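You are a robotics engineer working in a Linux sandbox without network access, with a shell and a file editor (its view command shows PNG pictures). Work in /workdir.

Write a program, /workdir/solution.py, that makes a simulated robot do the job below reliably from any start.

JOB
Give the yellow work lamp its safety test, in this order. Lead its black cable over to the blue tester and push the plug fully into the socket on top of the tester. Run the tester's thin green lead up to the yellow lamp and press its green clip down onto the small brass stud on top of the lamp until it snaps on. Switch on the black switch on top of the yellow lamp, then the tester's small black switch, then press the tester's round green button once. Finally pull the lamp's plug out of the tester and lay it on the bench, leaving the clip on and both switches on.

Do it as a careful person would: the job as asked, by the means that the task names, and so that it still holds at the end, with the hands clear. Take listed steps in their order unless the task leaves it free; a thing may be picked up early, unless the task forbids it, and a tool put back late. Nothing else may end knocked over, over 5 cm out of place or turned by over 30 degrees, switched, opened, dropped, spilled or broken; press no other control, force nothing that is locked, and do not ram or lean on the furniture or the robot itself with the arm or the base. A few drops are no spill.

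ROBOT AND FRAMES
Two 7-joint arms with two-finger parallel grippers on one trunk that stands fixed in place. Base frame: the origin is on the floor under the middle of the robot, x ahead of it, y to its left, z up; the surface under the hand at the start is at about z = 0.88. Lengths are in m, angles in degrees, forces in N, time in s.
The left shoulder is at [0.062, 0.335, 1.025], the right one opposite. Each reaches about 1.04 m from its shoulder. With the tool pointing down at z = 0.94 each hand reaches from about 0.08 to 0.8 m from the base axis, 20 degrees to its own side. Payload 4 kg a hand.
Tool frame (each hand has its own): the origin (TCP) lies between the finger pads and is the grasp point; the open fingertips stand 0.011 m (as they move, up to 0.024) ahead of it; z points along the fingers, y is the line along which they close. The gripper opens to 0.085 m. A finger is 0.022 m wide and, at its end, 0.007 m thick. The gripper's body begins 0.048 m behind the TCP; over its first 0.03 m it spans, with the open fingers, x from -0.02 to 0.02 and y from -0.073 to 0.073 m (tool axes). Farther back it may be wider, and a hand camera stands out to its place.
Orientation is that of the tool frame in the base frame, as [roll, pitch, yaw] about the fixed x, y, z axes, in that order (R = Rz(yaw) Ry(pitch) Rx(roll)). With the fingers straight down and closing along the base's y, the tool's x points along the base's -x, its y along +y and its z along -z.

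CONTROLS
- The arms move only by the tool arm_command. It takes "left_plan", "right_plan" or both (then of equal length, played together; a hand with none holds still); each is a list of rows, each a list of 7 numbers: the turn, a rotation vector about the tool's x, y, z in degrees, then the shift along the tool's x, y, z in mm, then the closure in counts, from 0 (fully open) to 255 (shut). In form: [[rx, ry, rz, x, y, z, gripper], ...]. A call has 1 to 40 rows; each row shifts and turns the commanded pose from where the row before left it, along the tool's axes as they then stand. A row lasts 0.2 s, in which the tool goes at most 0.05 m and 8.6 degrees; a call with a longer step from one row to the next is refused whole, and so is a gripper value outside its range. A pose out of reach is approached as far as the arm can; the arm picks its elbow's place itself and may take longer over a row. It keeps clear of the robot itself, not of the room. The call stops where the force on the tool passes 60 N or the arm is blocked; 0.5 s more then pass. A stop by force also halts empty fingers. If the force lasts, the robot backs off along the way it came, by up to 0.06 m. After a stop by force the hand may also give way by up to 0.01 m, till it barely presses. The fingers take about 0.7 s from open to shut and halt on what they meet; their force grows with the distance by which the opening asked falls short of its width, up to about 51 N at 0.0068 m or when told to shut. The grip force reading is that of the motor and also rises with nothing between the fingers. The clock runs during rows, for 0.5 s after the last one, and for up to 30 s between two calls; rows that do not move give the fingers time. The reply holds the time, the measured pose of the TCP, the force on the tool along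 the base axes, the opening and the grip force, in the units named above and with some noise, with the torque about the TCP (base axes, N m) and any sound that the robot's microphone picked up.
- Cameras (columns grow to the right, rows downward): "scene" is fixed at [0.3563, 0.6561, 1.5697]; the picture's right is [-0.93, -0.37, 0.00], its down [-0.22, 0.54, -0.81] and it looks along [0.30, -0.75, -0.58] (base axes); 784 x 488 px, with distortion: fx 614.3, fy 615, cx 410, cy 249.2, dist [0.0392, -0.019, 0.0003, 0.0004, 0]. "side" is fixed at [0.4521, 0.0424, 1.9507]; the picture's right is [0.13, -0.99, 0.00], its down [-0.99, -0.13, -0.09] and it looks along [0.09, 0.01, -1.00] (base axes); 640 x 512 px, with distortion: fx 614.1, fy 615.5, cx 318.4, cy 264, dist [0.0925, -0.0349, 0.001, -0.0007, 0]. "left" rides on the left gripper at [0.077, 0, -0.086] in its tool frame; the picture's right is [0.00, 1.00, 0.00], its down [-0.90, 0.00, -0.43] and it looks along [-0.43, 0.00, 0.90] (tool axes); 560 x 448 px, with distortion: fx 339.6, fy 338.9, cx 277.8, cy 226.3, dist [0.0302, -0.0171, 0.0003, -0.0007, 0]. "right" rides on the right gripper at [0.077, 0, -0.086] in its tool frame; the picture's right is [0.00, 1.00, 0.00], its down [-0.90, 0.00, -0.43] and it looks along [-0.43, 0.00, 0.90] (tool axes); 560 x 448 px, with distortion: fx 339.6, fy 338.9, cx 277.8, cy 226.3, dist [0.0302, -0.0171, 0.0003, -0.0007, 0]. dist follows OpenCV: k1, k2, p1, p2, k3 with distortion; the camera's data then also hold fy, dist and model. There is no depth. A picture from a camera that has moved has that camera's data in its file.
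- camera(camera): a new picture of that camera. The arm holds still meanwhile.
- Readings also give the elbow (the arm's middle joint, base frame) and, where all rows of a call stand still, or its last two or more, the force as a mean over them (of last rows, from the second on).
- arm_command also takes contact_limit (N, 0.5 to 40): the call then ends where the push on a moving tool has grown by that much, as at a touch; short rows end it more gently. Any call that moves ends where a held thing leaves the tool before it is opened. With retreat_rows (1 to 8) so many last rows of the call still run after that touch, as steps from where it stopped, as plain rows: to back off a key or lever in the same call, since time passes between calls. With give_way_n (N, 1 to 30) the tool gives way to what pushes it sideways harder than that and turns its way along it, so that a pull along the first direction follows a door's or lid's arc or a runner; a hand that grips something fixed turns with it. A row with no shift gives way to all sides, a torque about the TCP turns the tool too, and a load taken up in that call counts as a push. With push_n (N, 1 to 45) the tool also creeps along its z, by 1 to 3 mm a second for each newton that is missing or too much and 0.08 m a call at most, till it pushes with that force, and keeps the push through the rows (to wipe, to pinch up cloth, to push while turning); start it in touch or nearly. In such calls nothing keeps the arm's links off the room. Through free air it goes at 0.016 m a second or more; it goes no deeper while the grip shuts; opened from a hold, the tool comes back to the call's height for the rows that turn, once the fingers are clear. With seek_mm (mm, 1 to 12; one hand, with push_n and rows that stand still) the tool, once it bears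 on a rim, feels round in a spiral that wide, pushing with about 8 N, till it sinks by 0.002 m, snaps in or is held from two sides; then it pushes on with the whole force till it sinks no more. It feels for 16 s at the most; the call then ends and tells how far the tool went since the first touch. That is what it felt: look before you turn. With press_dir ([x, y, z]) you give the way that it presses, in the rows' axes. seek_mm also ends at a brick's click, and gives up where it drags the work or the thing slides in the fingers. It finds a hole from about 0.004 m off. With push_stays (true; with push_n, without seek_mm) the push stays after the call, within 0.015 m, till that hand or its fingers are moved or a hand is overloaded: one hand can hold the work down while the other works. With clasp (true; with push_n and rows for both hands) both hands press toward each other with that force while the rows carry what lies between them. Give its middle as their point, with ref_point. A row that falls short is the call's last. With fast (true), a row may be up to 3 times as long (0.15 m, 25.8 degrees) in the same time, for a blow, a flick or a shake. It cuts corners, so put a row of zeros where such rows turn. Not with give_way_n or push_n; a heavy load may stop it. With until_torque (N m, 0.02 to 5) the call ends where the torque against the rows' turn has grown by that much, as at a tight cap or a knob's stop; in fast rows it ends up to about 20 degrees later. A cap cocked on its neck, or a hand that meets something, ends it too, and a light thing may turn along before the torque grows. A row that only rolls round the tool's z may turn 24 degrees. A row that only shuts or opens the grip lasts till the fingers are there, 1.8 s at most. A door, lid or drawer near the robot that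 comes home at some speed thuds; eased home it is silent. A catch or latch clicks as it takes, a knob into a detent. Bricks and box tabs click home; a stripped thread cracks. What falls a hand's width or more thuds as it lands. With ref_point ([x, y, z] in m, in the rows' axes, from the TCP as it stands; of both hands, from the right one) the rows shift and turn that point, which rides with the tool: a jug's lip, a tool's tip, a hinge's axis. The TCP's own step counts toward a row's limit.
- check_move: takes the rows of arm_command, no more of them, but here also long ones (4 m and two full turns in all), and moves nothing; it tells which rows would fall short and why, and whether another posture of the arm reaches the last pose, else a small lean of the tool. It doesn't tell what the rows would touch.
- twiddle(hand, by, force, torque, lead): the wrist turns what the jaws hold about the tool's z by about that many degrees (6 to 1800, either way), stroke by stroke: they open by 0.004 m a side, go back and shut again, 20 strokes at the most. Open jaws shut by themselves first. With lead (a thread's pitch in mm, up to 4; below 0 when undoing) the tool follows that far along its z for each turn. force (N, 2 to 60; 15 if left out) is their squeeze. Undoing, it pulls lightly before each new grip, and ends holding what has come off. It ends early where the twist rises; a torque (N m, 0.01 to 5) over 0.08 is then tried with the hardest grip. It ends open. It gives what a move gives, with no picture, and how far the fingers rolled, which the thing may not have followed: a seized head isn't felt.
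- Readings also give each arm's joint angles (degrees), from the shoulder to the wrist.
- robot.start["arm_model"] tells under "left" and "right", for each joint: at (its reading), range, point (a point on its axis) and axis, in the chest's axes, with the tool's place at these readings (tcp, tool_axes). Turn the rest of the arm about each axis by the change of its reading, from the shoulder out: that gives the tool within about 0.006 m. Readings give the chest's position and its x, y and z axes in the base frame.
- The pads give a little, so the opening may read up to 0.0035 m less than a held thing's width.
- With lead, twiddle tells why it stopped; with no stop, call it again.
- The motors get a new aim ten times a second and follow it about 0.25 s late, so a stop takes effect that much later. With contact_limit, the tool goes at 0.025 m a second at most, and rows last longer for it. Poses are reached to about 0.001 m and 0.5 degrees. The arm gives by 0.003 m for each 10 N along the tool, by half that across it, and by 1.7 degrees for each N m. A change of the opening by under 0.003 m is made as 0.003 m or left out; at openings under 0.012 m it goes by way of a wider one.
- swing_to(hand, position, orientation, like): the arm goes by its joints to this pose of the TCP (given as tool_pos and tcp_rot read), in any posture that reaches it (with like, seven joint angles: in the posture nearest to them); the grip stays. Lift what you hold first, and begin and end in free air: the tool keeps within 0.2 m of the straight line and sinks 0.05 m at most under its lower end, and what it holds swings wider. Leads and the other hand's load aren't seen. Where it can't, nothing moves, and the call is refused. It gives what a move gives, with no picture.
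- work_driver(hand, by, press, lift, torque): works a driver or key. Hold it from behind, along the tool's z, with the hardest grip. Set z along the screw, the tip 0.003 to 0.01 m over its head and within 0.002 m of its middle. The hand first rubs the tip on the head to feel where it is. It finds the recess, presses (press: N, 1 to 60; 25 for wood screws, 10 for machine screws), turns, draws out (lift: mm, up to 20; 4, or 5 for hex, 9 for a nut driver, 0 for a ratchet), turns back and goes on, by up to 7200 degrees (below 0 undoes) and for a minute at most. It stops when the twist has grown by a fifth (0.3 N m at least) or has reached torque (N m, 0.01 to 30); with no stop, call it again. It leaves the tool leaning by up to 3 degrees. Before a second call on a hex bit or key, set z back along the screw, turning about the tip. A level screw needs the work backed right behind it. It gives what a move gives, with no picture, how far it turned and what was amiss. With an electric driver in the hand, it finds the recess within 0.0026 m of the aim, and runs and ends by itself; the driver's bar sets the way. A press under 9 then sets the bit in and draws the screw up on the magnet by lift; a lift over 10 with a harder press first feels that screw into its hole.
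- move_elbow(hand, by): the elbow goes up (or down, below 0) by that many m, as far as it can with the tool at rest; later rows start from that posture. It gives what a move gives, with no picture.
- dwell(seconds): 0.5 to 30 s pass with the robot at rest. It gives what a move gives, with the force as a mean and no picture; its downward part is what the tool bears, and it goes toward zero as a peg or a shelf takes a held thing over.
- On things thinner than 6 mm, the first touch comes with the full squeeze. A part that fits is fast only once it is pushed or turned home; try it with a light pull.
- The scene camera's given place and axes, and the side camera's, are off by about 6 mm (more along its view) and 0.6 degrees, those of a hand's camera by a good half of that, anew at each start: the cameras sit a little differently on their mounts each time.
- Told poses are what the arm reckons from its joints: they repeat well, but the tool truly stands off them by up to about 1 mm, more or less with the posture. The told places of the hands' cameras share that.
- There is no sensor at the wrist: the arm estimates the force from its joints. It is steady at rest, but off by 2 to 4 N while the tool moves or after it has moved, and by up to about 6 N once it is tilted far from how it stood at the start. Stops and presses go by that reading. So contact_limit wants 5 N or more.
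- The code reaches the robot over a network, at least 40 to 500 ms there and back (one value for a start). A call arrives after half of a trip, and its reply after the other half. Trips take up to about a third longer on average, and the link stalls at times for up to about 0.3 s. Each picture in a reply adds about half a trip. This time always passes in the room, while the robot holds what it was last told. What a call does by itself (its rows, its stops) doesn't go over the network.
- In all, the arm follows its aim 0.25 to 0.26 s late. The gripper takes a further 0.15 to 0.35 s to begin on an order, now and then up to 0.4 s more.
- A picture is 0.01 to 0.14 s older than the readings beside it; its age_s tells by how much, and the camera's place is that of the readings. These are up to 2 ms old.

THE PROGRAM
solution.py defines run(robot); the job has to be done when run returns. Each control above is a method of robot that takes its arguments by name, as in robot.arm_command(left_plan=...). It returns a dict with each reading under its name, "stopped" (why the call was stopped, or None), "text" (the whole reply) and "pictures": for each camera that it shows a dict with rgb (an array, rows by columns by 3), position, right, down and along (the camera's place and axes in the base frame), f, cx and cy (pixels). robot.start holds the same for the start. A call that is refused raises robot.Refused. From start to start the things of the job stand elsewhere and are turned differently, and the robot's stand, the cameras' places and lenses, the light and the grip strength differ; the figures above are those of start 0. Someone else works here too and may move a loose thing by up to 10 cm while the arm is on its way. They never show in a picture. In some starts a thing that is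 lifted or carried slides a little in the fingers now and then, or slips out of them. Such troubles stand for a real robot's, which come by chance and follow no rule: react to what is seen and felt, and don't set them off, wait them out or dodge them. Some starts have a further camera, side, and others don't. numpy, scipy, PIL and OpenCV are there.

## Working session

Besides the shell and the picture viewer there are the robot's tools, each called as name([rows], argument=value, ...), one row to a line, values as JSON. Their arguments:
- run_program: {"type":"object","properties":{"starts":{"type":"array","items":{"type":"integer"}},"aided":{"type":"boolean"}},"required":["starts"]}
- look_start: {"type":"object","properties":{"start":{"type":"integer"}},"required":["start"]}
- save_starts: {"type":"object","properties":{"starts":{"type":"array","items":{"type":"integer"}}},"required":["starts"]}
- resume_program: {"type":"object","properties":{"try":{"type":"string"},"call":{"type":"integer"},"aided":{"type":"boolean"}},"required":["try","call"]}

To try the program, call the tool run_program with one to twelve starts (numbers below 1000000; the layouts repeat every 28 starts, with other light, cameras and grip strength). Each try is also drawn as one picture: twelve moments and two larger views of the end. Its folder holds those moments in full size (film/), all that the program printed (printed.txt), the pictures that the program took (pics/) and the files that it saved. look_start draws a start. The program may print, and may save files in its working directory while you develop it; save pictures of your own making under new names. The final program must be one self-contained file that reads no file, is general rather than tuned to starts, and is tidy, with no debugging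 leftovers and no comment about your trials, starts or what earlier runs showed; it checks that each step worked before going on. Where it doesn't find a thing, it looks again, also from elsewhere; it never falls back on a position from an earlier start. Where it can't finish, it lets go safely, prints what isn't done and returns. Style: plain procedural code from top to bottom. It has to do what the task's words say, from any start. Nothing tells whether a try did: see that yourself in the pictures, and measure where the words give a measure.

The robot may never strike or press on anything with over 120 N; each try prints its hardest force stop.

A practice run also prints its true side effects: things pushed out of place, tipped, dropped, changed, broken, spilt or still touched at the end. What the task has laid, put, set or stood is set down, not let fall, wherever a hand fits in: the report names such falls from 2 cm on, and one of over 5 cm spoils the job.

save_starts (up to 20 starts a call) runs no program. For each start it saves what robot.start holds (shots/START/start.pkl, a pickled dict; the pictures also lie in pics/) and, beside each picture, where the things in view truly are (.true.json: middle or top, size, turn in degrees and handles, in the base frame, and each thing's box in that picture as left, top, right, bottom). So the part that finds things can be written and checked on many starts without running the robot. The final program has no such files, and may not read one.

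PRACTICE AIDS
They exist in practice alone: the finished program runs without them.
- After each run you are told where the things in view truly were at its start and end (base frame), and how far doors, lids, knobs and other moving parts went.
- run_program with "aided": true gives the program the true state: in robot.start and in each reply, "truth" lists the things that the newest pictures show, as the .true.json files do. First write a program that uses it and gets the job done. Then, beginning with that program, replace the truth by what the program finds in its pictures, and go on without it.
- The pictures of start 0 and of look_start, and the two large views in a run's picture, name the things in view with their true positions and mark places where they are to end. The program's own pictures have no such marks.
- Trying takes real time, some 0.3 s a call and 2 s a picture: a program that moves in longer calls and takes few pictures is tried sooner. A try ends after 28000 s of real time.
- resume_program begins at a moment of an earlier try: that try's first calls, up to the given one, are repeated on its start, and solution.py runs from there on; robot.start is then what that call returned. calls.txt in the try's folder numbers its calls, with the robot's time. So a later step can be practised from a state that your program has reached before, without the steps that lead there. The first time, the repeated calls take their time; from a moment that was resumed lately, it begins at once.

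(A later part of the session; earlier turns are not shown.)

```bash
cd /workdir; cat dev/parts/00_head.py dev/parts/10_geometry.py dev/parts/20_arm.py dev/parts/30_room.py
```

```text
"""Safety test of the yellow work lamp, for a robot with two arms.

All lengths are in metres, angles in degrees and forces in newtons. Poses are 4 x 4 matrices in the base frame.
"""
import itertools
import math

import cv2
import numpy as np
from scipy.optimize import least_squares
from scipy.spatial.distance import cdist
from scipy.spatial.transform import Rotation

HANDS = ("left", "right")
UP = np.array([0.0, 0.0, 1.0])
BENCH_Z = 0.88
OPEN = 0.085
WRIST_TO_TCP = 0.3095
CAMERA_PLACE = np.array([0.077, 0.0, -0.086])
CAMERA_SIGHT = np.array([-0.34, 0.0, 0.94])

# The tester's frame lies on the bench under its socket; the tester is bolted to the bench.
BENCH_TOP = ((-0.25, -0.45, -0.1), (0.335, 0.7, 0.4))
FIXTURES = {
    "tester": ((-0.082, -0.062, 0.0), (0.082, 0.202, 0.061)),
    "plate": ((-0.1, -0.08, 0.0), (0.1, 0.222, 0.008)),
    "socket": ((-0.043, -0.043, 0.0), (0.043, 0.043, 0.097)),
    "tester switch": ((-0.05, 0.15, 0.0), (-0.01, 0.17, 0.082)),
    "button": ((-0.043, 0.092, 0.0), (-0.017, 0.118, 0.07)),
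    "wall": ((0.335, -2.0, 0.0), (0.6, 1.0, 1.0)),
    "shelf": ((0.104, -2.0, 0.537), (0.6, 0.72, 0.8)),
    "free outlet": ((0.295, 0.247, 0.112), (0.4, 0.343, 0.208)),
    "tester's outlet": ((0.265, -0.025, 0.09), (0.4, 0.075, 0.208)),
    "lamp's outlet": ((0.265, 0.515, 0.09), (0.4, 0.615, 0.208)),
    "heat gun": ((-0.125, -0.48, 0.0), (0.2, -0.345, 0.37)),
    "heat gun's lead": ((0.15, -0.42, 0.0), (0.4, -0.165, 0.26)),
}

# A lamp's frame lies on the bench under its middle; x points to the stud, y to its back.
LAMP_PARTS = {
    "head": ((-0.061, -0.026, 0.0), (0.061, 0.026, 0.17)),
    "yoke": ((-0.08, -0.016, 0.0), (0.08, 0.016, 0.135)),
    "foot": ((-0.07, -0.052, 0.0), (0.07, 0.052, 0.014)),
    "switch": ((-0.008, -0.016, 0.17), (0.008, 0.016, 0.193)),
}

# The plug's frame lies in the middle of its body; the pins point along -z and the cable leaves along -y.
PLUG_HALF = np.array([0.0177, 0.0197, 0.0134])
PIN_TIPS = np.array([[-0.0095, 0, -0.031], [0.0095, 0, -0.031]])

# Places in the frames of the tester and of the lamp.
SOCKET = np.array([0.0, 0.0, 0.097])
PLUG_HOME = np.array([0.0, 0.0, 0.109])
BUTTON = np.array([-0.03, 0.105, 0.068])
DISPLAY = np.array([0.04, 0.125, 0.062])
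TESTER_PIVOT = np.array([-0.03, 0.16, 0.061])
LEAD_START = np.array([-0.05, 0.21, 0.03])
LAMP_PIVOT = np.array([0.0, 0.0, 0.171])
STUD = np.array([0.04, 0.0, 0.172])
CLIP_HOME = np.array([0.04, 0.0, 0.191])

# Poses of the left hand for a look over the whole bench (position, heading, tilt); the right hand mirrors them.
SURVEY = (((0.45, 0.23, 1.19), 80, 15), ((0.45, 0.2, 1.21), 0, 10),
          ((0.5, 0.19, 1.25), -30, 35), ((0.45, 0.25, 1.27), -10, 52))

known = {}


# ---------------------------------------------------------------- geometry

def unit(vector):
    vector = np.asarray(vector, float)
    return vector / np.maximum(np.linalg.norm(vector, axis=-1, keepdims=True), 1e-12)


def wrapped(degrees):
    return (degrees + 180.0) % 360.0 - 180.0


def bearing(vector):
    """Compass angle of a vector's horizontal part, in degrees."""
    return np.degrees(np.arctan2(vector[..., 1], vector[..., 0]))


def level(degrees):
    """The horizontal unit vector with this bearing."""
    return np.array([math.cos(math.radians(degrees)), math.sin(math.radians(degrees)), 0.0])


def angle_between(first, second):
    return np.degrees(np.arccos(np.clip(np.sum(unit(first) * unit(second), axis=-1), -1, 1)))


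def turn(axis, degrees):
    return Rotation.from_rotvec(unit(axis) * math.radians(degrees)).as_matrix()


def frame(rotation=np.eye(3), position=(0, 0, 0)):
    pose = np.eye(4)
    pose[:3, :3] = rotation
    pose[:3, 3] = position
    return pose


def small_move(six):
    """The pose made of a shift (m) and a rotation vector (rad)."""
    return frame(Rotation.from_rotvec(six[3:]).as_matrix(), six[:3])


def shifted(pose, by):
    return frame(position=by) @ pose


def backed(pose, distance):
    """A tool pose drawn back along its fingers."""
    return pose @ frame(position=(0, 0, -distance))


def placed(pose, points):
    return np.asarray(points, float) @ pose[:3, :3].T + pose[:3, 3]


def inverse(pose):
    return frame(pose[:3, :3].T, -pose[:3, :3].T @ pose[:3, 3])


def turn_between(first, second):
    trace = np.sum(first[..., :3, :3] * second[..., :3, :3], axis=(-2, -1))
    return np.degrees(np.arccos(np.clip((trace - 1) / 2, -1, 1)))


def distance_between(first, second):
    return np.linalg.norm(first[..., :3, 3] - second[..., :3, 3], axis=-1)


def tool_pose(position, heading, tilt, roll=0.0):
    """Fingers leaning by tilt toward heading; with no roll the camera is on the upper side."""
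    down = np.diag([1.0, -1.0, -1.0])
    return frame(turn(UP, heading) @ turn([0, 1, 0], -tilt) @ down @ turn(UP, roll), position)


def between(first, second, shares):
    """Poses on the straight way from first to second; both may be stacks of poses."""
    first, second = np.broadcast_arrays(first, second)
    spin = Rotation.from_matrix(np.swapaxes(first[..., :3, :3], -1, -2) @ second[..., :3, :3]).as_rotvec()
    poses = []
    for share in shares:
        pose = first + share * (second - first)
        pose[..., :3, :3] = first[..., :3, :3] @ Rotation.from_rotvec(spin * share).as_matrix()
        poses.append(pose)
    return poses


def box(pose, low, high):
    """An obstacle: a box between two corners given in the axes of pose."""
    low, high = np.array(low, float), np.array(high, float)
    return inverse(pose @ frame(position=(low + high) / 2)), (high - low) / 2


def box_distance(obstacle, points):
    to_box, half = obstacle
    beyond = np.abs(placed(to_box, points)) - half
    return np.linalg.norm(np.maximum(beyond, 0), axis=-1) + np.minimum(beyond.max(axis=-1), 0)


# ---------------------------------------------------------------- model of the arms

def arm_chain(hand, angles):
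    """Tool poses, joint points and joint axes for a stack of joint angles."""
    model = known["model"][hand]
    count = len(angles)
    rotation, origin = np.tile(np.eye(3), (count, 1, 1)), np.tile(known["chest"], (count, 1))
    points, axes = np.empty((count, 7, 3)), np.empty((count, 7, 3))
    for joint in range(7):
        point, axis = np.array(model["point"][joint]), unit(model["axis"][joint])
        points[:, joint], axes[:, joint] = rotation @ point + origin, rotation @ axis
        angle = np.radians(angles[:, joint] - model["at"][joint])[:, None, None]
        skew = np.cross(np.eye(3), axis)
        rotation = rotation @ (np.eye(3) + np.sin(angle) * skew + (1 - np.cos(angle)) * (skew @ skew))
        origin = points[:, joint] - rotation @ point
    tool = np.tile(np.eye(4), (count, 1, 1))
    tool[:, :3, :3] = rotation @ unit(model["tool_axes"]).T
    tool[:, :3, 3] = rotation @ model["tcp"] + origin
    return tool, points, axes


def jacobian(tool, points, axes):
    return np.concatenate([np.cross(axes, tool[:, None, :3, 3] - points), axes], axis=2).transpose(0, 2, 1)


def pose_error(tool, goal):
    spin = goal[:, :3, :3] @ tool[:, :3, :3].transpose(0, 2, 1)
    return np.hstack([goal[:, :3, 3] - tool[:, :3, 3], Rotation.from_matrix(spin).as_rotvec()])


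def step_joints(hand, angles, goal, rounds):
    """Joint angles nearer to the goal poses by the least joint motion, as the arm chooses them."""
    for _ in range(rounds):
        tool, points, axes = arm_chain(hand, angles)
        slope = jacobian(tool, points, axes)
        pull = np.linalg.solve(slope @ slope.transpose(0, 2, 1) + 1e-4 * np.eye(6), pose_error(tool, goal)[..., None])
        change = np.degrees(slope.transpose(0, 2, 1) @ pull)[..., 0]
        angles = angles + change / np.maximum(1, np.abs(change).max(axis=1, keepdims=True) / 25)
    return angles


def elbow_up(hand, goal):
    """Joint angles for a stack of tool poses, with the elbow above the line from shoulder to wrist."""
    _, points, _ = arm_chain(hand, np.zeros((1, 7)))
    upper, fore = np.linalg.norm(points[0, 3] - points[0, 1]), np.linalg.norm(points[0, 5] - points[0, 3])
    line = goal[:, :3, 3] - WRIST_TO_TCP * goal[:, :3, 2] - points[0, 1]
    span = np.clip(np.linalg.norm(line, axis=1), 0.2, upper + fore - 0.004)
    angles = np.zeros((len(goal), 7))
    angles[:, 0] = -bearing(line) if hand == "left" else bearing(line)
    angles[:, 1] = angle_between(line, UP) - np.degrees(np.arccos((upper**2 + span**2 - fore**2) / (2 * upper * span)))
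    angles[:, 3] = 180 - np.degrees(np.arccos((upper**2 + fore**2 - span**2) / (2 * upper * fore)))
    angles[:, 5] = 45.0
    for _ in range(12):
        tool, points, axes = arm_chain(hand, angles)
        wrist = axes[:, 4:].transpose(0, 2, 1)
        normal = wrist.transpose(0, 2, 1) @ wrist + 0.02 * np.eye(3)
        change = np.degrees(np.linalg.solve(normal, wrist.transpose(0, 2, 1) @ pose_error(tool, goal)[:, 3:, None]))
        angles[:, 4:] += np.clip(change[..., 0], -35, 35)
    return step_joints(hand, angles, goal, 5)


def elbow_aside(points):
    """How far the elbow stands off the upright plane through shoulder and wrist."""
    return np.abs(np.sum((points[:, 3] - points[:, 1]) * unit(np.cross(points[:, 5] - points[:, 1], UP)), axis=1))


def tip_reach(width):
    """How far the fingertips stand ahead of the TCP at this opening."""
    return 0.024 - 0.013 * (width / OPEN) ** 2.3


def hand_balls(width):
    """Balls (x, y, z, radius) in the tool frame that cover the hand at this opening."""
    tip, half = tip_reach(width), width / 2
    finger = [(x, half + 0.004, tip - back, 0.004) for x in (-0.007, 0.007) for back in (0.004, 0.016, 0.03)]
    finger += [(0, half + 0.013, tip - 0.036, 0.014), (0, 0.5 * half + 0.028, tip - 0.058, 0.02),
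               (0, 0.25 * half + 0.042, -0.07, 0.021), (0.06, 0.027, -0.172, 0.034), (-0.048, 0.01, -0.1, 0.021)]
    body = [(0, 0, -0.075, 0.032), (0, 0, -0.11, 0.042), (0.083, 0, -0.098, 0.025), (-0.048, 0, -0.125, 0.027)]
    body += [(0, 0, z, 0.048) for z in (-0.15, -0.19, -0.23, -0.27)]
    return np.array(finger + [(x, -y, z, radius) for x, y, z, radius in finger] + body)


def arm_balls(tool, points, width, load=None):
    """Centres and radii of balls that cover hand, load and arm, for stacks of postures."""
    balls = hand_balls(width) if load is None else np.vstack([hand_balls(width), load])
    centres = [balls[:, :3] @ tool[:, :3, :3].transpose(0, 2, 1) + tool[:, None, :3, 3]]
    radii = [balls[:, 3]]
    for first, last, sizes in ((1, 3, (0.055, 0.05, 0.05, 0.05, 0.055, 0.07)), (3, 5, (0.06, 0.047, 0.045, 0.05, 0.06))):
        share = np.linspace(0, 1, len(sizes) + 1)[1:, None]
        centres.append(points[:, None, first] * (1 - share) + points[:, None, last] * share)
        radii.append(sizes)
    return np.concatenate(centres, axis=1), np.concatenate(radii)


# ---------------------------------------------------------------- what the arms must keep off

def named_boxes():
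    """Boxes round the furniture and round the things found so far, with some room to spare."""
    boxes = {"bench": box(frame(), (0.24, -2, 0.7), (1.2, 0.7, BENCH_Z)),
             "trunk": box(frame(), (-0.2, -0.42, 0.7), (0.17, 0.42, 0.9))}
    if "tester" in known:
        for name, (low, high) in FIXTURES.items():
            boxes[name] = box(known["tester"], low, high)
    for name in ("lamp", "other lamp"):
        if name in known:
            spare = 0.0 if name == "lamp" else 0.012
            for part, (low, high) in LAMP_PARTS.items():
                boxes[f"{name} {part}"] = box(known[name], np.array(low) - spare, np.array(high) + spare)
    if "clip" in known:
        boxes["clip"] = box(known["clip"], (-0.01, -0.01, -0.017), (0.01, 0.01, 0.017))
    if "plug" in known:
        boxes["plug"] = box(known["plug"], -PLUG_HALF - 0.002, PLUG_HALF + 0.002)
    return boxes


def obstacles(leave_out=()):
    return [obstacle for name, obstacle in named_boxes().items() if name not in leave_out]


def boxes_of(*words):
    return [obstacle for name, obstacle in named_boxes().items() if name.endswith(words)]


def room_at(points, boxes):
    return np.min([box_distance(obstacle, points) for obstacle in boxes], axis=0)


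def clearance(hand, angles, width, load=None, leave_out=()):
    """Least room between the arm and anything else for a stack of postures; negative past a joint's limit."""
    tool, points, _ = arm_chain(hand, angles)
    centres, radii = arm_balls(tool, points, width, load)
    room = (room_at(centres, obstacles(leave_out)) - radii).min(axis=1)
    if "other arm" not in leave_out:
        other = other_hand(hand)
        other_tool, other_points, _ = arm_chain(other, joints(other)[None])
        other_centres, other_radii = arm_balls(other_tool, other_points, OPEN)
        big = other_radii > 0.012
        gaps = cdist(centres.reshape(-1, 3), other_centres[0, big]) - other_radii[big]
        room = np.minimum(room, (gaps.min(axis=1).reshape(len(angles), -1) - radii).min(axis=1) - 0.025)
    limits = np.array(known["model"][hand]["range"]) + [3, -3]
    limits[3, 0] = 16.0
    outside = ((angles < limits[:, 0]) | (angles > limits[:, 1])).any(axis=1)
    return np.where(outside, -1.0, room)


def awkwardness(hand, poses, width, load=None, leave_out=()):
    """A cost for each of these tool poses with the elbow up; infinite where it is blocked or out of reach."""
    cost = np.full(len(poses), np.inf)
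    wrist = poses[:, :3, 3] - WRIST_TO_TCP * poses[:, :3, 2]
    near = np.flatnonzero((np.linalg.norm(wrist - shoulder(hand), axis=1) < 0.725) & (poses[:, 2, 2] < 0.3))
    if len(near):
        angles = elbow_up(hand, poses[near])
        room = clearance(hand, angles, width, load, leave_out)
        fine = np.abs(pose_error(arm_chain(hand, angles)[0], poses[near])).max(axis=1) < 0.001
        fine &= (np.abs(angles[:, 5]) > 12) & (room > 0.001)
        strains = [1 - room / 0.025, 1.5 - angles[:, 3] / 35, angles[:, 3] / 15 - 7.3, np.abs(angles[:, 4]) / 50 - 0.7,
                   np.minimum(1.8 - angles[:, 5] / 22, 1.9), np.abs(angles[:, 6]) / 50 - 2]
        cost[near[fine]] = (np.maximum(strains, 0) ** 2).sum(axis=0)[fine]
    return cost


def effort(hand, poses):
    """A cost for the leverage that an upright push or pull at these tool poses has on shoulder and wrist."""
    reach = np.linalg.norm(poses[:, :2, 3] - shoulder(hand)[:2], axis=1)
    return (reach / 0.6) ** 4 + 4 * (1 - poses[:, 2, 2] ** 2) ** 2


def trace(hand, routes, width, load=None, leave_out=()):
    """Plays routes (lists of poses from the present one on) on the model; gives a cost each, infinite if blocked."""
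    routes = np.asarray(routes)
    angles = np.tile(joints(hand), (len(routes), 1))
    first = arm_chain(hand, angles[:1])[0][0]
    least = min(0.001, clearance(hand, angles[:1], width, load, leave_out)[0] - 0.001)
    cost, alive, behind = np.zeros(len(routes)), np.arange(len(routes)), np.tile(first, (len(routes), 1, 1))
    for leg in range(routes.shape[1]):
        error = pose_error(behind, routes[:, leg])
        length = np.linalg.norm(error[:, :3], axis=1) + 0.15 * np.linalg.norm(error[:, 3:], axis=1)
        steps = int(length[alive].max() / 0.02) + 1
        for goal in between(behind, routes[:, leg], np.arange(1, steps + 1) / steps):
            moved = step_joints(hand, angles[alive], goal[alive], 3)
            room = clearance(hand, moved, width, load, leave_out)
            tool, points, _ = arm_chain(hand, moved)
            fine = np.abs(pose_error(tool, goal[alive])).max(axis=1) < 0.002
            swing = np.abs(moved - angles[alive]).max(axis=1)
            cramped = np.clip(1 - room / 0.04, 0, 1) ** 2 + np.clip(1 - moved[:, 3] / 30, 0, 1)
            cramped += np.clip(1 - np.abs(moved[:, 5]) / 25, 0, 1) + (elbow_aside(points) / 0.25) ** 2
            cost[alive] += length[alive] / steps * (1 + 6 * cramped) + 0.002 * swing
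            angles[alive] = moved
            alive = alive[fine & (room > least) & (swing < 25)]
            if not len(alive):
                return np.full(len(routes), np.inf)
        behind = routes[:, leg]
    return np.where(np.isin(np.arange(len(routes)), alive), cost, np.inf)


def detours(hand, goal, count, spread):
    """Routes to goal over two poses on the way, scattered round the straight way and round the joints' way."""
    start, random = aim(hand), known["random"]
    shares = np.array([[1 / 3], [2 / 3]])
    by_joints = arm_chain(hand, joints(hand) * (1 - shares) + elbow_up(hand, goal[None]) * shares)[0]
    ways = [np.array(between(start, goal, shares[:, 0])), by_joints]
    routes = [[*way, goal] for way in ways]
    for index in range(count):
        size = spread * random.uniform(0.15, 1)
        common = random.normal(0, 0.08, 3) + [-0.03, 0, 0.08]
        vias = []
        for via, end in zip(ways[index % 2], (start, goal)):
            near_end = via[:3, 3] + random.uniform(0, 1) * (end[:3, 3] - via[:3, 3])
            spin = Rotation.from_rotvec(size * random.normal(0, 0.25, 3)).as_matrix()
            vias.append(frame(spin @ via[:3, :3], near_end + size * (common + random.normal(0, 0.04, 3))))
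        routes.append([*vias, goal])
    return np.array(routes)
```

```bash
cd /workdir; cat dev/parts/40_motion.py dev/parts/50_camera.py dev/parts/55_vision.py
```

```text
# ---------------------------------------------------------------- moving the arms

def other_hand(hand):
    return HANDS[hand == "left"]


def shoulder(hand):
    return np.array(known["model"][hand]["point"][1]) + known["chest"]


def joints(hand):
    return np.array(known["reading"][f"{hand}_joint angles"], float)


def measured(hand):
    reading = known["reading"]
    rotation = Rotation.from_euler("xyz", reading[f"{hand}_tcp_rot"], degrees=True).as_matrix()
    return frame(rotation, reading[f"{hand}_tool_pos"])


def aim(hand):
    """The pose that the hand was last told to take."""
    return known["aim"][hand]


def force(hand):
    return np.array(known["reading"][f"{hand}_wrist_force"], float)


def opening(hand):
    return known["reading"][f"{hand}_width"]


def call(control, **arguments):
    """Uses one of the robot's controls and keeps the readings and the sounds of its reply."""
    reply = getattr(known["robot"], control)(**arguments)
    known["sounds"] += [line for line in reply["text"].splitlines() if line.startswith("heard")]
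    if control != "camera":
        known["reading"] = reply
    return reply


def listen():
    known["sounds"] = []


def heard(sound):
    """Whether there was such a sound since listening began."""
    return any(sound in line for line in known["sounds"])


def plan_of(hand, rows):
    return {f"{hand}_plan": [[float(value) for value in row] + [known["closure"][hand]] for row in rows]}


def send(hand, rows, **options):
    """Plays rows on one hand; tells whether they ran to their end."""
    for first in range(0, len(rows), 40):
        call("arm_command", **plan_of(hand, rows[first:first + 40]), **options)
        if known["reading"]["stopped"] or "push_n" in options:
            known["aim"][hand] = measured(hand)
            return not known["reading"]["stopped"]
    return True


def rows_along(start, poses, pace):
    rows = []
    for goal in poses:
        shift = goal[:3, 3] - start[:3, 3]
        spin = Rotation.from_matrix(start[:3, :3].T @ goal[:3, :3]).as_rotvec(degrees=True)
        count = int(max(np.linalg.norm(shift) / pace, np.linalg.norm(spin) / min(8.0, 300 * pace))) + 1
        for pose in between(start, goal, np.arange(count) / count):
            rows.append(np.r_[spin / count, 1000 * pose[:3, :3].T @ shift / count])
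        start = goal
    return rows


def move(hand, *poses, pace=0.035, **options):
    """Straight moves through these poses, at pace metres a row; tells whether nothing stopped them."""
    rows = rows_along(aim(hand), poses, pace)
    known["aim"][hand] = poses[-1]
    return send(hand, rows + [np.zeros(6)], **options)


def move_both(goals):
    """Straight moves of both hands at once, well above the bench."""
    rows = {hand: rows_along(aim(hand), [goals[hand]], 0.04) for hand in HANDS}
    count = max(map(len, rows.values())) + 1
    plans = [plan_of(hand, rows[hand] + [np.zeros(6)] * (count - len(rows[hand]))) for hand in HANDS]
    call("arm_command", **plans[0], **plans[1])
    known["aim"] = {hand: measured(hand) if known["reading"]["stopped"] else goals[hand] for hand in HANDS}


def off_aim(hand):
    return distance_between(aim(hand), measured(hand)) > 0.003 or turn_between(aim(hand), measured(hand)) > 1.5


def forget_strain(hand):
    """In free air: lets the arm catch up with its aim, or else makes the aim agree with the arm."""
    if off_aim(hand):
        send(hand, [np.zeros(6)] * 3)
    if off_aim(hand):
        known["aim"][hand] = measured(hand)


def settle_at(hand, goal, pace=0.015):
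    """Moves to a pose in free air and takes out what the arm misses it by."""
    move(hand, goal, pace=pace)
    for _ in range(2):
        if distance_between(goal, measured(hand)) < 0.0009 and turn_between(goal, measured(hand)) < 0.9:
            break
        move(hand, between(aim(hand), aim(hand) @ inverse(measured(hand)) @ goal, [0.75])[0])


def want_fingers(hand, width):
    """Sets the opening that the next rows ask for."""
    known["closure"][hand] = int(np.clip(round(255 * (1 - width / OPEN)), 0, 255))


def set_fingers(hand, width):
    want_fingers(hand, width)
    send(hand, [np.zeros(6)])


def press(hand, push, rows=7, **options):
    """Pushes straight down with this force."""
    down = -aim(hand)[2, :3]
    send(hand, [np.zeros(6)] * rows, push_n=push, press_dir=down.tolist(), **options)


def press_till_snap(hand, pushes):
    """Presses harder and harder till something snaps in, then eases off; tells whether it did."""
    for push in pushes:
        if not heard("snap"):
            press(hand, push)
    if not heard("snap") and force(hand)[2] > 38:
        send(hand, [np.r_[0, 0, 0, -aim(hand)[2, :3]]] * 5 + [np.zeros(6)] * 2)
    press(hand, 2, rows=5)
    return heard("snap")


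def raise_elbow(hand):
    ideal = arm_chain(hand, elbow_up(hand, aim(hand)[None]))[1][0, 3]
    elbow = np.array(known["reading"][f"{hand}_elbow"])
    if np.linalg.norm(ideal - elbow) > 0.06 and ideal[2] - elbow[2] > 0.005:
        try:
            call("move_elbow", hand=hand, by=float(ideal[2] - elbow[2]))
        except known["robot"].Refused:
            return


def travel(hand, goal, load=None, leave_out=(), pace=0.04, extra_cost=None):
    """Takes the hand to a pose by a way that is clear of everything known; tells whether it got there."""
    forget_strain(hand)
    width = max(opening(hand), OPEN * (1 - known["closure"][hand] / 255))
    for count, spread in ((40, 0.7), (200, 1.3), (400, 1.8)):
        routes = detours(hand, goal, count, spread)
        cost = trace(hand, routes, width, load, leave_out)
        if extra_cost:
            cost = cost + [extra_cost(route) for route in routes]
        if np.isfinite(cost.min()):
            if not move(hand, *routes[np.argmin(cost)], pace=pace):
                return False
            raise_elbow(hand)
            forget_strain(hand)
            if 0.003 < distance_between(goal, aim(hand)) < 0.03:
                move(hand, goal, pace=0.01)
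            return distance_between(goal, measured(hand)) < 0.008
    return False


def mirrored(hand, position, heading, tilt):
    """A pose of the left hand, or its mirror image for the right one."""
    side = 1 if hand == "left" else -1
    return tool_pose(np.array(position) * [1, side, 1], side * heading, tilt)


def rest_pose(hand):
    return mirrored(hand, (0.42, 0.36, 1.27), 0, 35)


def swing(hand, goal, angles):
    """Takes the hand to a pose by its joints, in the posture nearest to these angles, if the arm can."""
    orientation = Rotation.from_matrix(goal[:3, :3]).as_euler("xyz", degrees=True)
    try:
        call("swing_to", hand=hand, position=goal[:3, 3].tolist(), orientation=orientation.tolist(), like=angles.tolist())
    except known["robot"].Refused:
        return
    known["aim"][hand] = measured(hand) if known["reading"]["stopped"] else goal


def swing_to_rest(hand):
    """Swings a hand that is well above the bench to its rest, in the posture with the elbow up."""
    swing(hand, rest_pose(hand), elbow_up(hand, rest_pose(hand)[None])[0])
    forget_strain(hand)


def swing_elbow_in(hand):
    """Swings the elbow inward with the tool at rest; that shares an upward pull out among the shoulder's joints."""
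    goal, angles = aim(hand), joints(hand)[None]
    upright = elbow_up(hand, goal[None])[0]
    for _ in range(6):
        for _ in range(4):
            free = np.linalg.svd(jacobian(*arm_chain(hand, angles))[0])[2][-1]
            angles = step_joints(hand, angles + 6 * np.sign(free[0]) * free, goal[None], 2)
        if joints(hand)[0] - upright[0] > 41 or clearance(hand, angles, opening(hand))[0] < 0.005:
            break
        swing(hand, goal, angles[0])
    forget_strain(hand)


def park(hand):
    """Takes an empty hand back to its rest."""
    goal = rest_pose(hand)
    if (distance_between(aim(hand), goal) > 0.01 or turn_between(aim(hand), goal) > 3) and not travel(hand, goal):
        return False
    if np.abs(joints(hand) - elbow_up(hand, goal[None])[0]).max() > 20:
        swing_to_rest(hand)
    return True


# ---------------------------------------------------------------- cameras

def take_picture(camera):
    """A new view: the picture, the camera's corrected pose and, for a hand camera, the hand's state."""
    view = dict(call("camera", camera=camera)["pictures"][camera], camera=camera)
    view["told"] = frame(unit([view["right"], view["down"], view["along"]]).T, view["position"])
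    view["pose"] = view["told"] @ known["mount error"].get(camera, np.eye(4))
    view["screens"] = [screen for hand in HANDS for screen in hand_boxes(hand, camera)]
    if camera in HANDS:
        view["tool"] = measured(camera)
    if camera not in known["gain"]:
        balance(view)
    return view


def project(view, points):
    local = (np.asarray(points, float) - view["pose"][:3, 3]) @ view["pose"][:3, :3]
    depth = np.maximum(local[..., 2], 1e-3)
    x, y = np.clip(local[..., 0] / depth, -1.5, 1.5), np.clip(local[..., 1] / depth, -1.5, 1.5)
    k1, k2, p1, p2, k3 = view.get("dist", np.zeros(5))
    square = x * x + y * y
    scale = 1 + square * (k1 + square * (k2 + square * k3))
    return np.stack([view["f"] * (x * scale + 2 * p1 * x * y + p2 * (square + 2 * x * x)) + view["cx"],
                     view.get("fy", view["f"]) * (y * scale + p1 * (square + 2 * y * y) + 2 * p2 * x * y) + view["cy"]], -1)


def camera_rays(view, pixels):
    """Directions of these pixels in the camera's own axes."""
    lens = np.array([[view["f"], 0, view["cx"]], [0, view.get("fy", view["f"]), view["cy"]], [0, 0, 1]])
    flat = cv2.undistortPoints(np.asarray(pixels, float).reshape(-1, 1, 2), lens, np.array(view.get("dist", np.zeros(5))))
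    return unit(np.c_[flat[:, 0], np.ones(len(flat))])


def on_plane(pose, rays, height):
    """Where rays from a camera pose meet a level plane."""
    rays = rays @ pose[:3, :3].T
    return pose[:3, 3] + rays * ((height - pose[2, 3]) / rays[:, 2])[:, None]


def sample(image, pixels):
    """Image values at a grid or list of pixel positions; zero outside the picture."""
    grid = np.asarray(pixels, np.float32).reshape(len(pixels), -1, 2)
    return cv2.remap(np.asarray(image, np.float32), grid[..., 0], grid[..., 1], cv2.INTER_LINEAR)


def viewing_pose(target, distance, heading, tilt, roll=0.0):
    """The tool pose from which the hand camera has target in clear view, just beyond the fingertips."""
    pose = tool_pose(target, heading, tilt, roll)
    return shifted(pose, -pose[:3, :3] @ (CAMERA_PLACE + distance * CAMERA_SIGHT))


def calibrate(hand, views):
    """Finds how the hand camera sits on its mount, from the grain of the bench as seen from several poses."""
    finder = cv2.SIFT_create(1500, contrastThreshold=0.008)
    features = []
    for view in views:
        spots, looks = finder.detectAndCompute(cv2.cvtColor(view["rgb"], cv2.COLOR_RGB2GRAY), None)
        features.append((camera_rays(view, [spot.pt for spot in spots]), looks))
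    pairs = []
    for first, second in itertools.combinations(range(len(views)), 2):
        matches = cv2.BFMatcher(crossCheck=True).match(features[first][1], features[second][1])
        rays = features[first][0][[m.queryIdx for m in matches]], features[second][0][[m.trainIdx for m in matches]]
        gap = on_plane(views[first]["told"], rays[0], BENCH_Z) - on_plane(views[second]["told"], rays[1], BENCH_Z)
        close = np.linalg.norm(gap, axis=1) < 0.02
        pairs.append((views[first]["told"], rays[0][close], views[second]["told"], rays[1][close]))

    def misfit(guess):
        error, height = small_move(guess[:6]), BENCH_Z + guess[6]
        gaps = [(on_plane(one @ error, rays, height) - on_plane(two @ error, others, height))[:, :2].ravel()
                for one, rays, two, others in pairs]
        return np.concatenate(gaps + [guess * [0.1, 0.1, 0.1, 0.05, 0.05, 0.05, 0.2]])

    guess = np.zeros(7)
    for scale in (0.004, 0.0015, 0.0005):
        guess = least_squares(misfit, guess, loss="cauchy", f_scale=scale, x_scale=0.001).x
    known["mount error"][hand] = small_move(guess[:6])
    for view in views:
        view["pose"] = view["told"] @ known["mount error"][hand]


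# ---------------------------------------------------------------- finding shapes in pictures

def tone(view, colour):
    """How much each pixel has this colour, with 0.5 as the borderline; the bench serves as the white balance."""
    if colour not in view:
        red, green, blue = np.moveaxis(view["rgb"] * known["gain"][view["camera"]], -1, 0)
        most, least = np.maximum.reduce([red, green, blue]), np.minimum.reduce([red, green, blue])
        excess = {"black": lambda: (128 - 2 * most + least - 2 * np.maximum(blue - red - 10, 0)) / 110,
                  "yellow": lambda: ((np.minimum(red, green) - blue) / (green + 20) - 0.41) / 0.35,
                  "green": lambda: ((green - np.maximum(red, blue)) / (green + 20) - 0.13) / 0.42,
                  "blue": lambda: ((blue - red) / (blue + 20) - 0.25) / 0.45,
                  "red": lambda: ((red - np.maximum(green, blue)) / (red + 20) - 0.42) / 0.2}
        view[colour] = np.clip(0.5 + excess[colour](), -1.0, 1.1).astype(np.float32)
    return view[colour]


def in_picture(view, pixels, border=2):
    height, width = view["rgb"].shape[:2]
    return ((pixels > border) & (pixels < np.array([width, height]) - 1 - border)).all(axis=-1)


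def grid(xs, ys, height):
    return np.stack(np.broadcast_arrays(xs[:, None], ys[None], height), axis=-1)


def balance(view):
    """Sets a camera's colour gains from a view that is mostly bench."""
    pixels = project(view, grid(np.arange(0.4, 0.86, 0.01), np.arange(-0.4, 0.45, 0.01), BENCH_Z))
    colours = sample(view["rgb"], pixels)[in_picture(view, pixels)]
    wood = colours[(colours[:, 0] > np.maximum(colours[:, 1], 90)) & (colours[:, 1] > 0.9 * colours[:, 2])]
    gain = np.array([205, 170, 145]) / np.median(wood, axis=0) if len(wood) > 50 else np.full(3, 1.15)
    known["gain"][view["camera"]] = gain.astype(np.float32)


def hand_boxes(hand, camera):
    """Boxes round the parts of a hand that can hide things from a camera."""
    tip, half = tip_reach(opening(hand)), opening(hand) / 2
    parts = [((-0.0125, half - 0.0012, tip - 0.04), (0.0125, half + 0.009, tip + 0.0015)),
             ((-0.02, half - 0.001, -0.06), (0.02, half + 0.035, tip - 0.034))]
    boxes = [box(measured(hand) @ frame(turn(UP, side)), low, high) for side in (0, 180) for low, high in parts]
    if camera != hand:
        boxes += [box(measured(hand), (-0.045, -0.06, -0.3), (0.045, 0.06, -0.055)),
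                  box(measured(hand), (0.0, -0.035, -0.13), (0.105, 0.035, -0.08))]
    return boxes


def hidden(origin, points, boxes):
    """Which points cannot be seen from origin for these boxes."""
    covered = np.zeros(np.shape(points)[:-1], bool)
    for to_box, half in boxes:
        start = placed(to_box, origin)
        step = placed(to_box, points) - start + 1e-12
        low, high = (-half - start) / step, (half - start) / step
        enter, leave = np.minimum(low, high).max(axis=-1), np.maximum(low, high).min(axis=-1)
        covered |= (enter < leave) & (enter < 1) & (leave > 0)
    return covered


def over_bench(points):
    if "tester" not in known:
        return np.ones(points.shape[:-1], bool)
    return box_distance(box(known["tester"], *BENCH_TOP), points) < 0


def likely_places(views, colour, heights, size, count=1, solids=()):
    """Level poses where a patch of this colour and size (length, width) stands out in most views, the best first.

    It is not sought within the solids, which are boxes, nor expected in views where they hide it.
    """
    cell = min(0.005, size[1] / 6)
    xs, ys = np.arange(0.27, 1.02, cell), np.arange(-0.55, 0.66, cell)
    rim = np.arange(-size[0] / 2 - 0.025, size[0] / 2 + 0.025, cell)
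    rim = grid(rim - rim.mean(), rim - rim.mean(), 0.0)
    found = []
    for height in heights:
        points, shown, seen = grid(xs, ys, height), 0.0, 0.0
        free = over_bench(points) & (room_at(points, solids) > size[1] / 4 if solids else True)
        for view in views:
            pixels = project(view, points)
            visible = in_picture(view, pixels) & free
            if "tool" in view:
                visible &= (pixels[..., 1] < view["cy"] + 55) | (np.abs(pixels[..., 0] - view["cx"]) < 100)
            visible[visible] = ~hidden(view["pose"][:3, 3], points[visible], solids)
            shown = shown + visible * np.clip(2 * sample(tone(view, colour), pixels) - 0.5, 0, 1)
            seen = seen + visible
        share = (shown / np.maximum(seen, min(2.3, len(views)))).astype(np.float32) ** 2
        for yaw in range(0, 180, 10) if size[0] > size[1] else [0]:
            beyond = (np.abs(rim @ turn(UP, yaw))[..., :2] - np.array(size) / 2).max(axis=-1)
            inner, outer = beyond < -0.002, (beyond > 0.008) & (beyond < 0.022)
            score = cv2.filter2D(share, -1, inner / inner.sum() - outer / outer.sum())
            for _ in range(count):
                best = np.unravel_index(np.argmax(score), score.shape)
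                found.append((score[best], frame(turn(UP, yaw), points[best])))
                score[np.linalg.norm(points - points[best], axis=-1) < 0.04] = 0
    places = []
    for score, pose in sorted(found, key=lambda entry: -entry[0]):
        if score > 0.12 and all(np.linalg.norm(pose[:2, 3] - other[:2, 3]) > 0.03 for other in places):
            places.append(pose)
    return places[:count]


def rounded_box(half, radius, middle=(0, 0, 0)):
    round_off = unit([step for step in itertools.product(range(4), repeat=3) if sum(step) == 3])
    return np.vstack([(np.array(half) - radius + radius * round_off) * signs
                      for signs in itertools.product((-1, 1), repeat=3)]) + middle


def rod(axis, *rings):
    """Corners of a turned body: each ring is its middle and its radius."""
    across = unit(np.cross(axis, [0.6, 0.48, 0.64]))
    spokes = np.array([turn(axis, degrees) @ across for degrees in range(0, 360, 15)])
    return np.vstack([middle + radius * spokes for middle, radius in rings])


def outline(view, parts, pose, spacing):
    """Points on the visible silhouette of a thing made of convex parts (in its own frame), and their normals."""
    hulls = []
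    for part in parts:
        flat = project(view, placed(pose, part))
        order = cv2.convexHull(flat.astype(np.float32), returnPoints=False)[:, 0]
        order = np.r_[order, order[0]]
        hulls.append((part[order], flat[order], unit(np.diff(flat[order], axis=0))[:, ::-1] * [1, -1]))
    points, normals = [], []
    for hull in hulls:
        corners, flat, outward = hull
        run_up = np.r_[0, np.cumsum(np.linalg.norm(np.diff(flat, axis=0), axis=1))]
        at = np.arange(0, run_up[-1] - 1e-6, max(spacing, run_up[-1] / 250))
        spots = np.stack([np.interp(at, run_up, column) for column in corners.T], axis=-1)
        pixels = project(view, placed(pose, spots))
        free = in_picture(view, pixels, 5)
        for other in hulls:
            if other is not hull:
                free &= ((pixels[:, None] - other[1][:-1]) * other[2]).sum(axis=-1).max(axis=1) > 1.5
        points.append(spots[free])
        normals.append(outward[np.searchsorted(run_up, at, "right") - 1][free])
    points, normals = np.vstack(points), np.vstack(normals)
    visible = ~hidden(view["pose"][:3, 3], placed(pose, points), view["screens"])
    return points[visible], normals[visible]


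def edges_near(view, colour, pixels, normals, reach):
    """How far out along each normal the colour ends (px), and whether it ends within reach at all."""
    steps = np.arange(-reach - 2, reach + 2.1, 0.5)
    profile = sample(tone(view, colour), pixels[:, None] + steps[:, None] * normals[:, None])
    fall = profile[:, :-6] - profile[:, 6:]
    proper = (profile[:, :-6] > 0.25) & (profile[:, 6:] < 0.5) & (fall > 0.25)
    merit = (proper * fall / (1 + (steps[3:-3] / reach) ** 2))[:, 1:-1]
    rows, best = np.arange(len(pixels)), np.argmax(merit, axis=1) + 1
    before, peak, after = fall[rows, best - 1], fall[rows, best], fall[rows, best + 1]
    fine = np.clip(0.5 * (after - before) / np.maximum(2 * peak - before - after, 1e-3), -1.5, 1.5)
    return steps[best + 3] + 0.5 * fine, merit.max(axis=1) > 0


def fit(views, shape, pose, leeway, reaches=(12, 8, 5, 3, 2)):
    """Moves a shape till its silhouette lies on the edges of its colour; gives the pose and the share that does.

    leeway is how far the pose may be off, as a shift (m) and a turn (degrees) in the shape's own axes.
    """
    colour, parts, floor = shape
    scale, first, guess, share = np.array(leeway) * np.r_[np.ones(3), np.radians(np.ones(3))], pose, np.zeros(6), 0.0
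    for reach in reaches:
        slopes, gaps, total = [], [], 0
        nudged = np.array([first @ small_move(scale * (guess + step)) for step in 1e-3 * np.eye(6)])
        for view in views:
            points, normals = outline(view, parts, pose, 2.0)
            points, normals = points[points[:, 2] > floor], normals[points[:, 2] > floor]
            if len(points):
                pixels = project(view, placed(pose, points))
                gap, found = edges_near(view, colour, pixels, normals, reach)
                moved = project(view, points @ nudged[:, :3, :3].transpose(0, 2, 1) + nudged[:, None, :3, 3])
                slopes.append((1e3 * (moved - pixels) * normals).sum(axis=-1).T[found])
                gaps.append(gap[found])
                total += len(points)
        if sum(map(len, gaps)) < 15:
            return pose, 0.0
        slopes, gaps, change = np.vstack(slopes), np.concatenate(gaps), np.zeros(6)
        for _ in range(4):
            weighted = slopes.T * 0.3 / (1 + ((gaps - slopes @ change) / (0.35 * reach)) ** 2)
            change = np.linalg.solve(weighted @ slopes + np.eye(6), weighted @ gaps - guess)
        guess = guess + change
        pose = first @ small_move(scale * guess)
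        share = np.exp(-0.5 * ((gaps - slopes @ change) / 1.1) ** 2).sum() / max(total, 40)
    return pose, share
```

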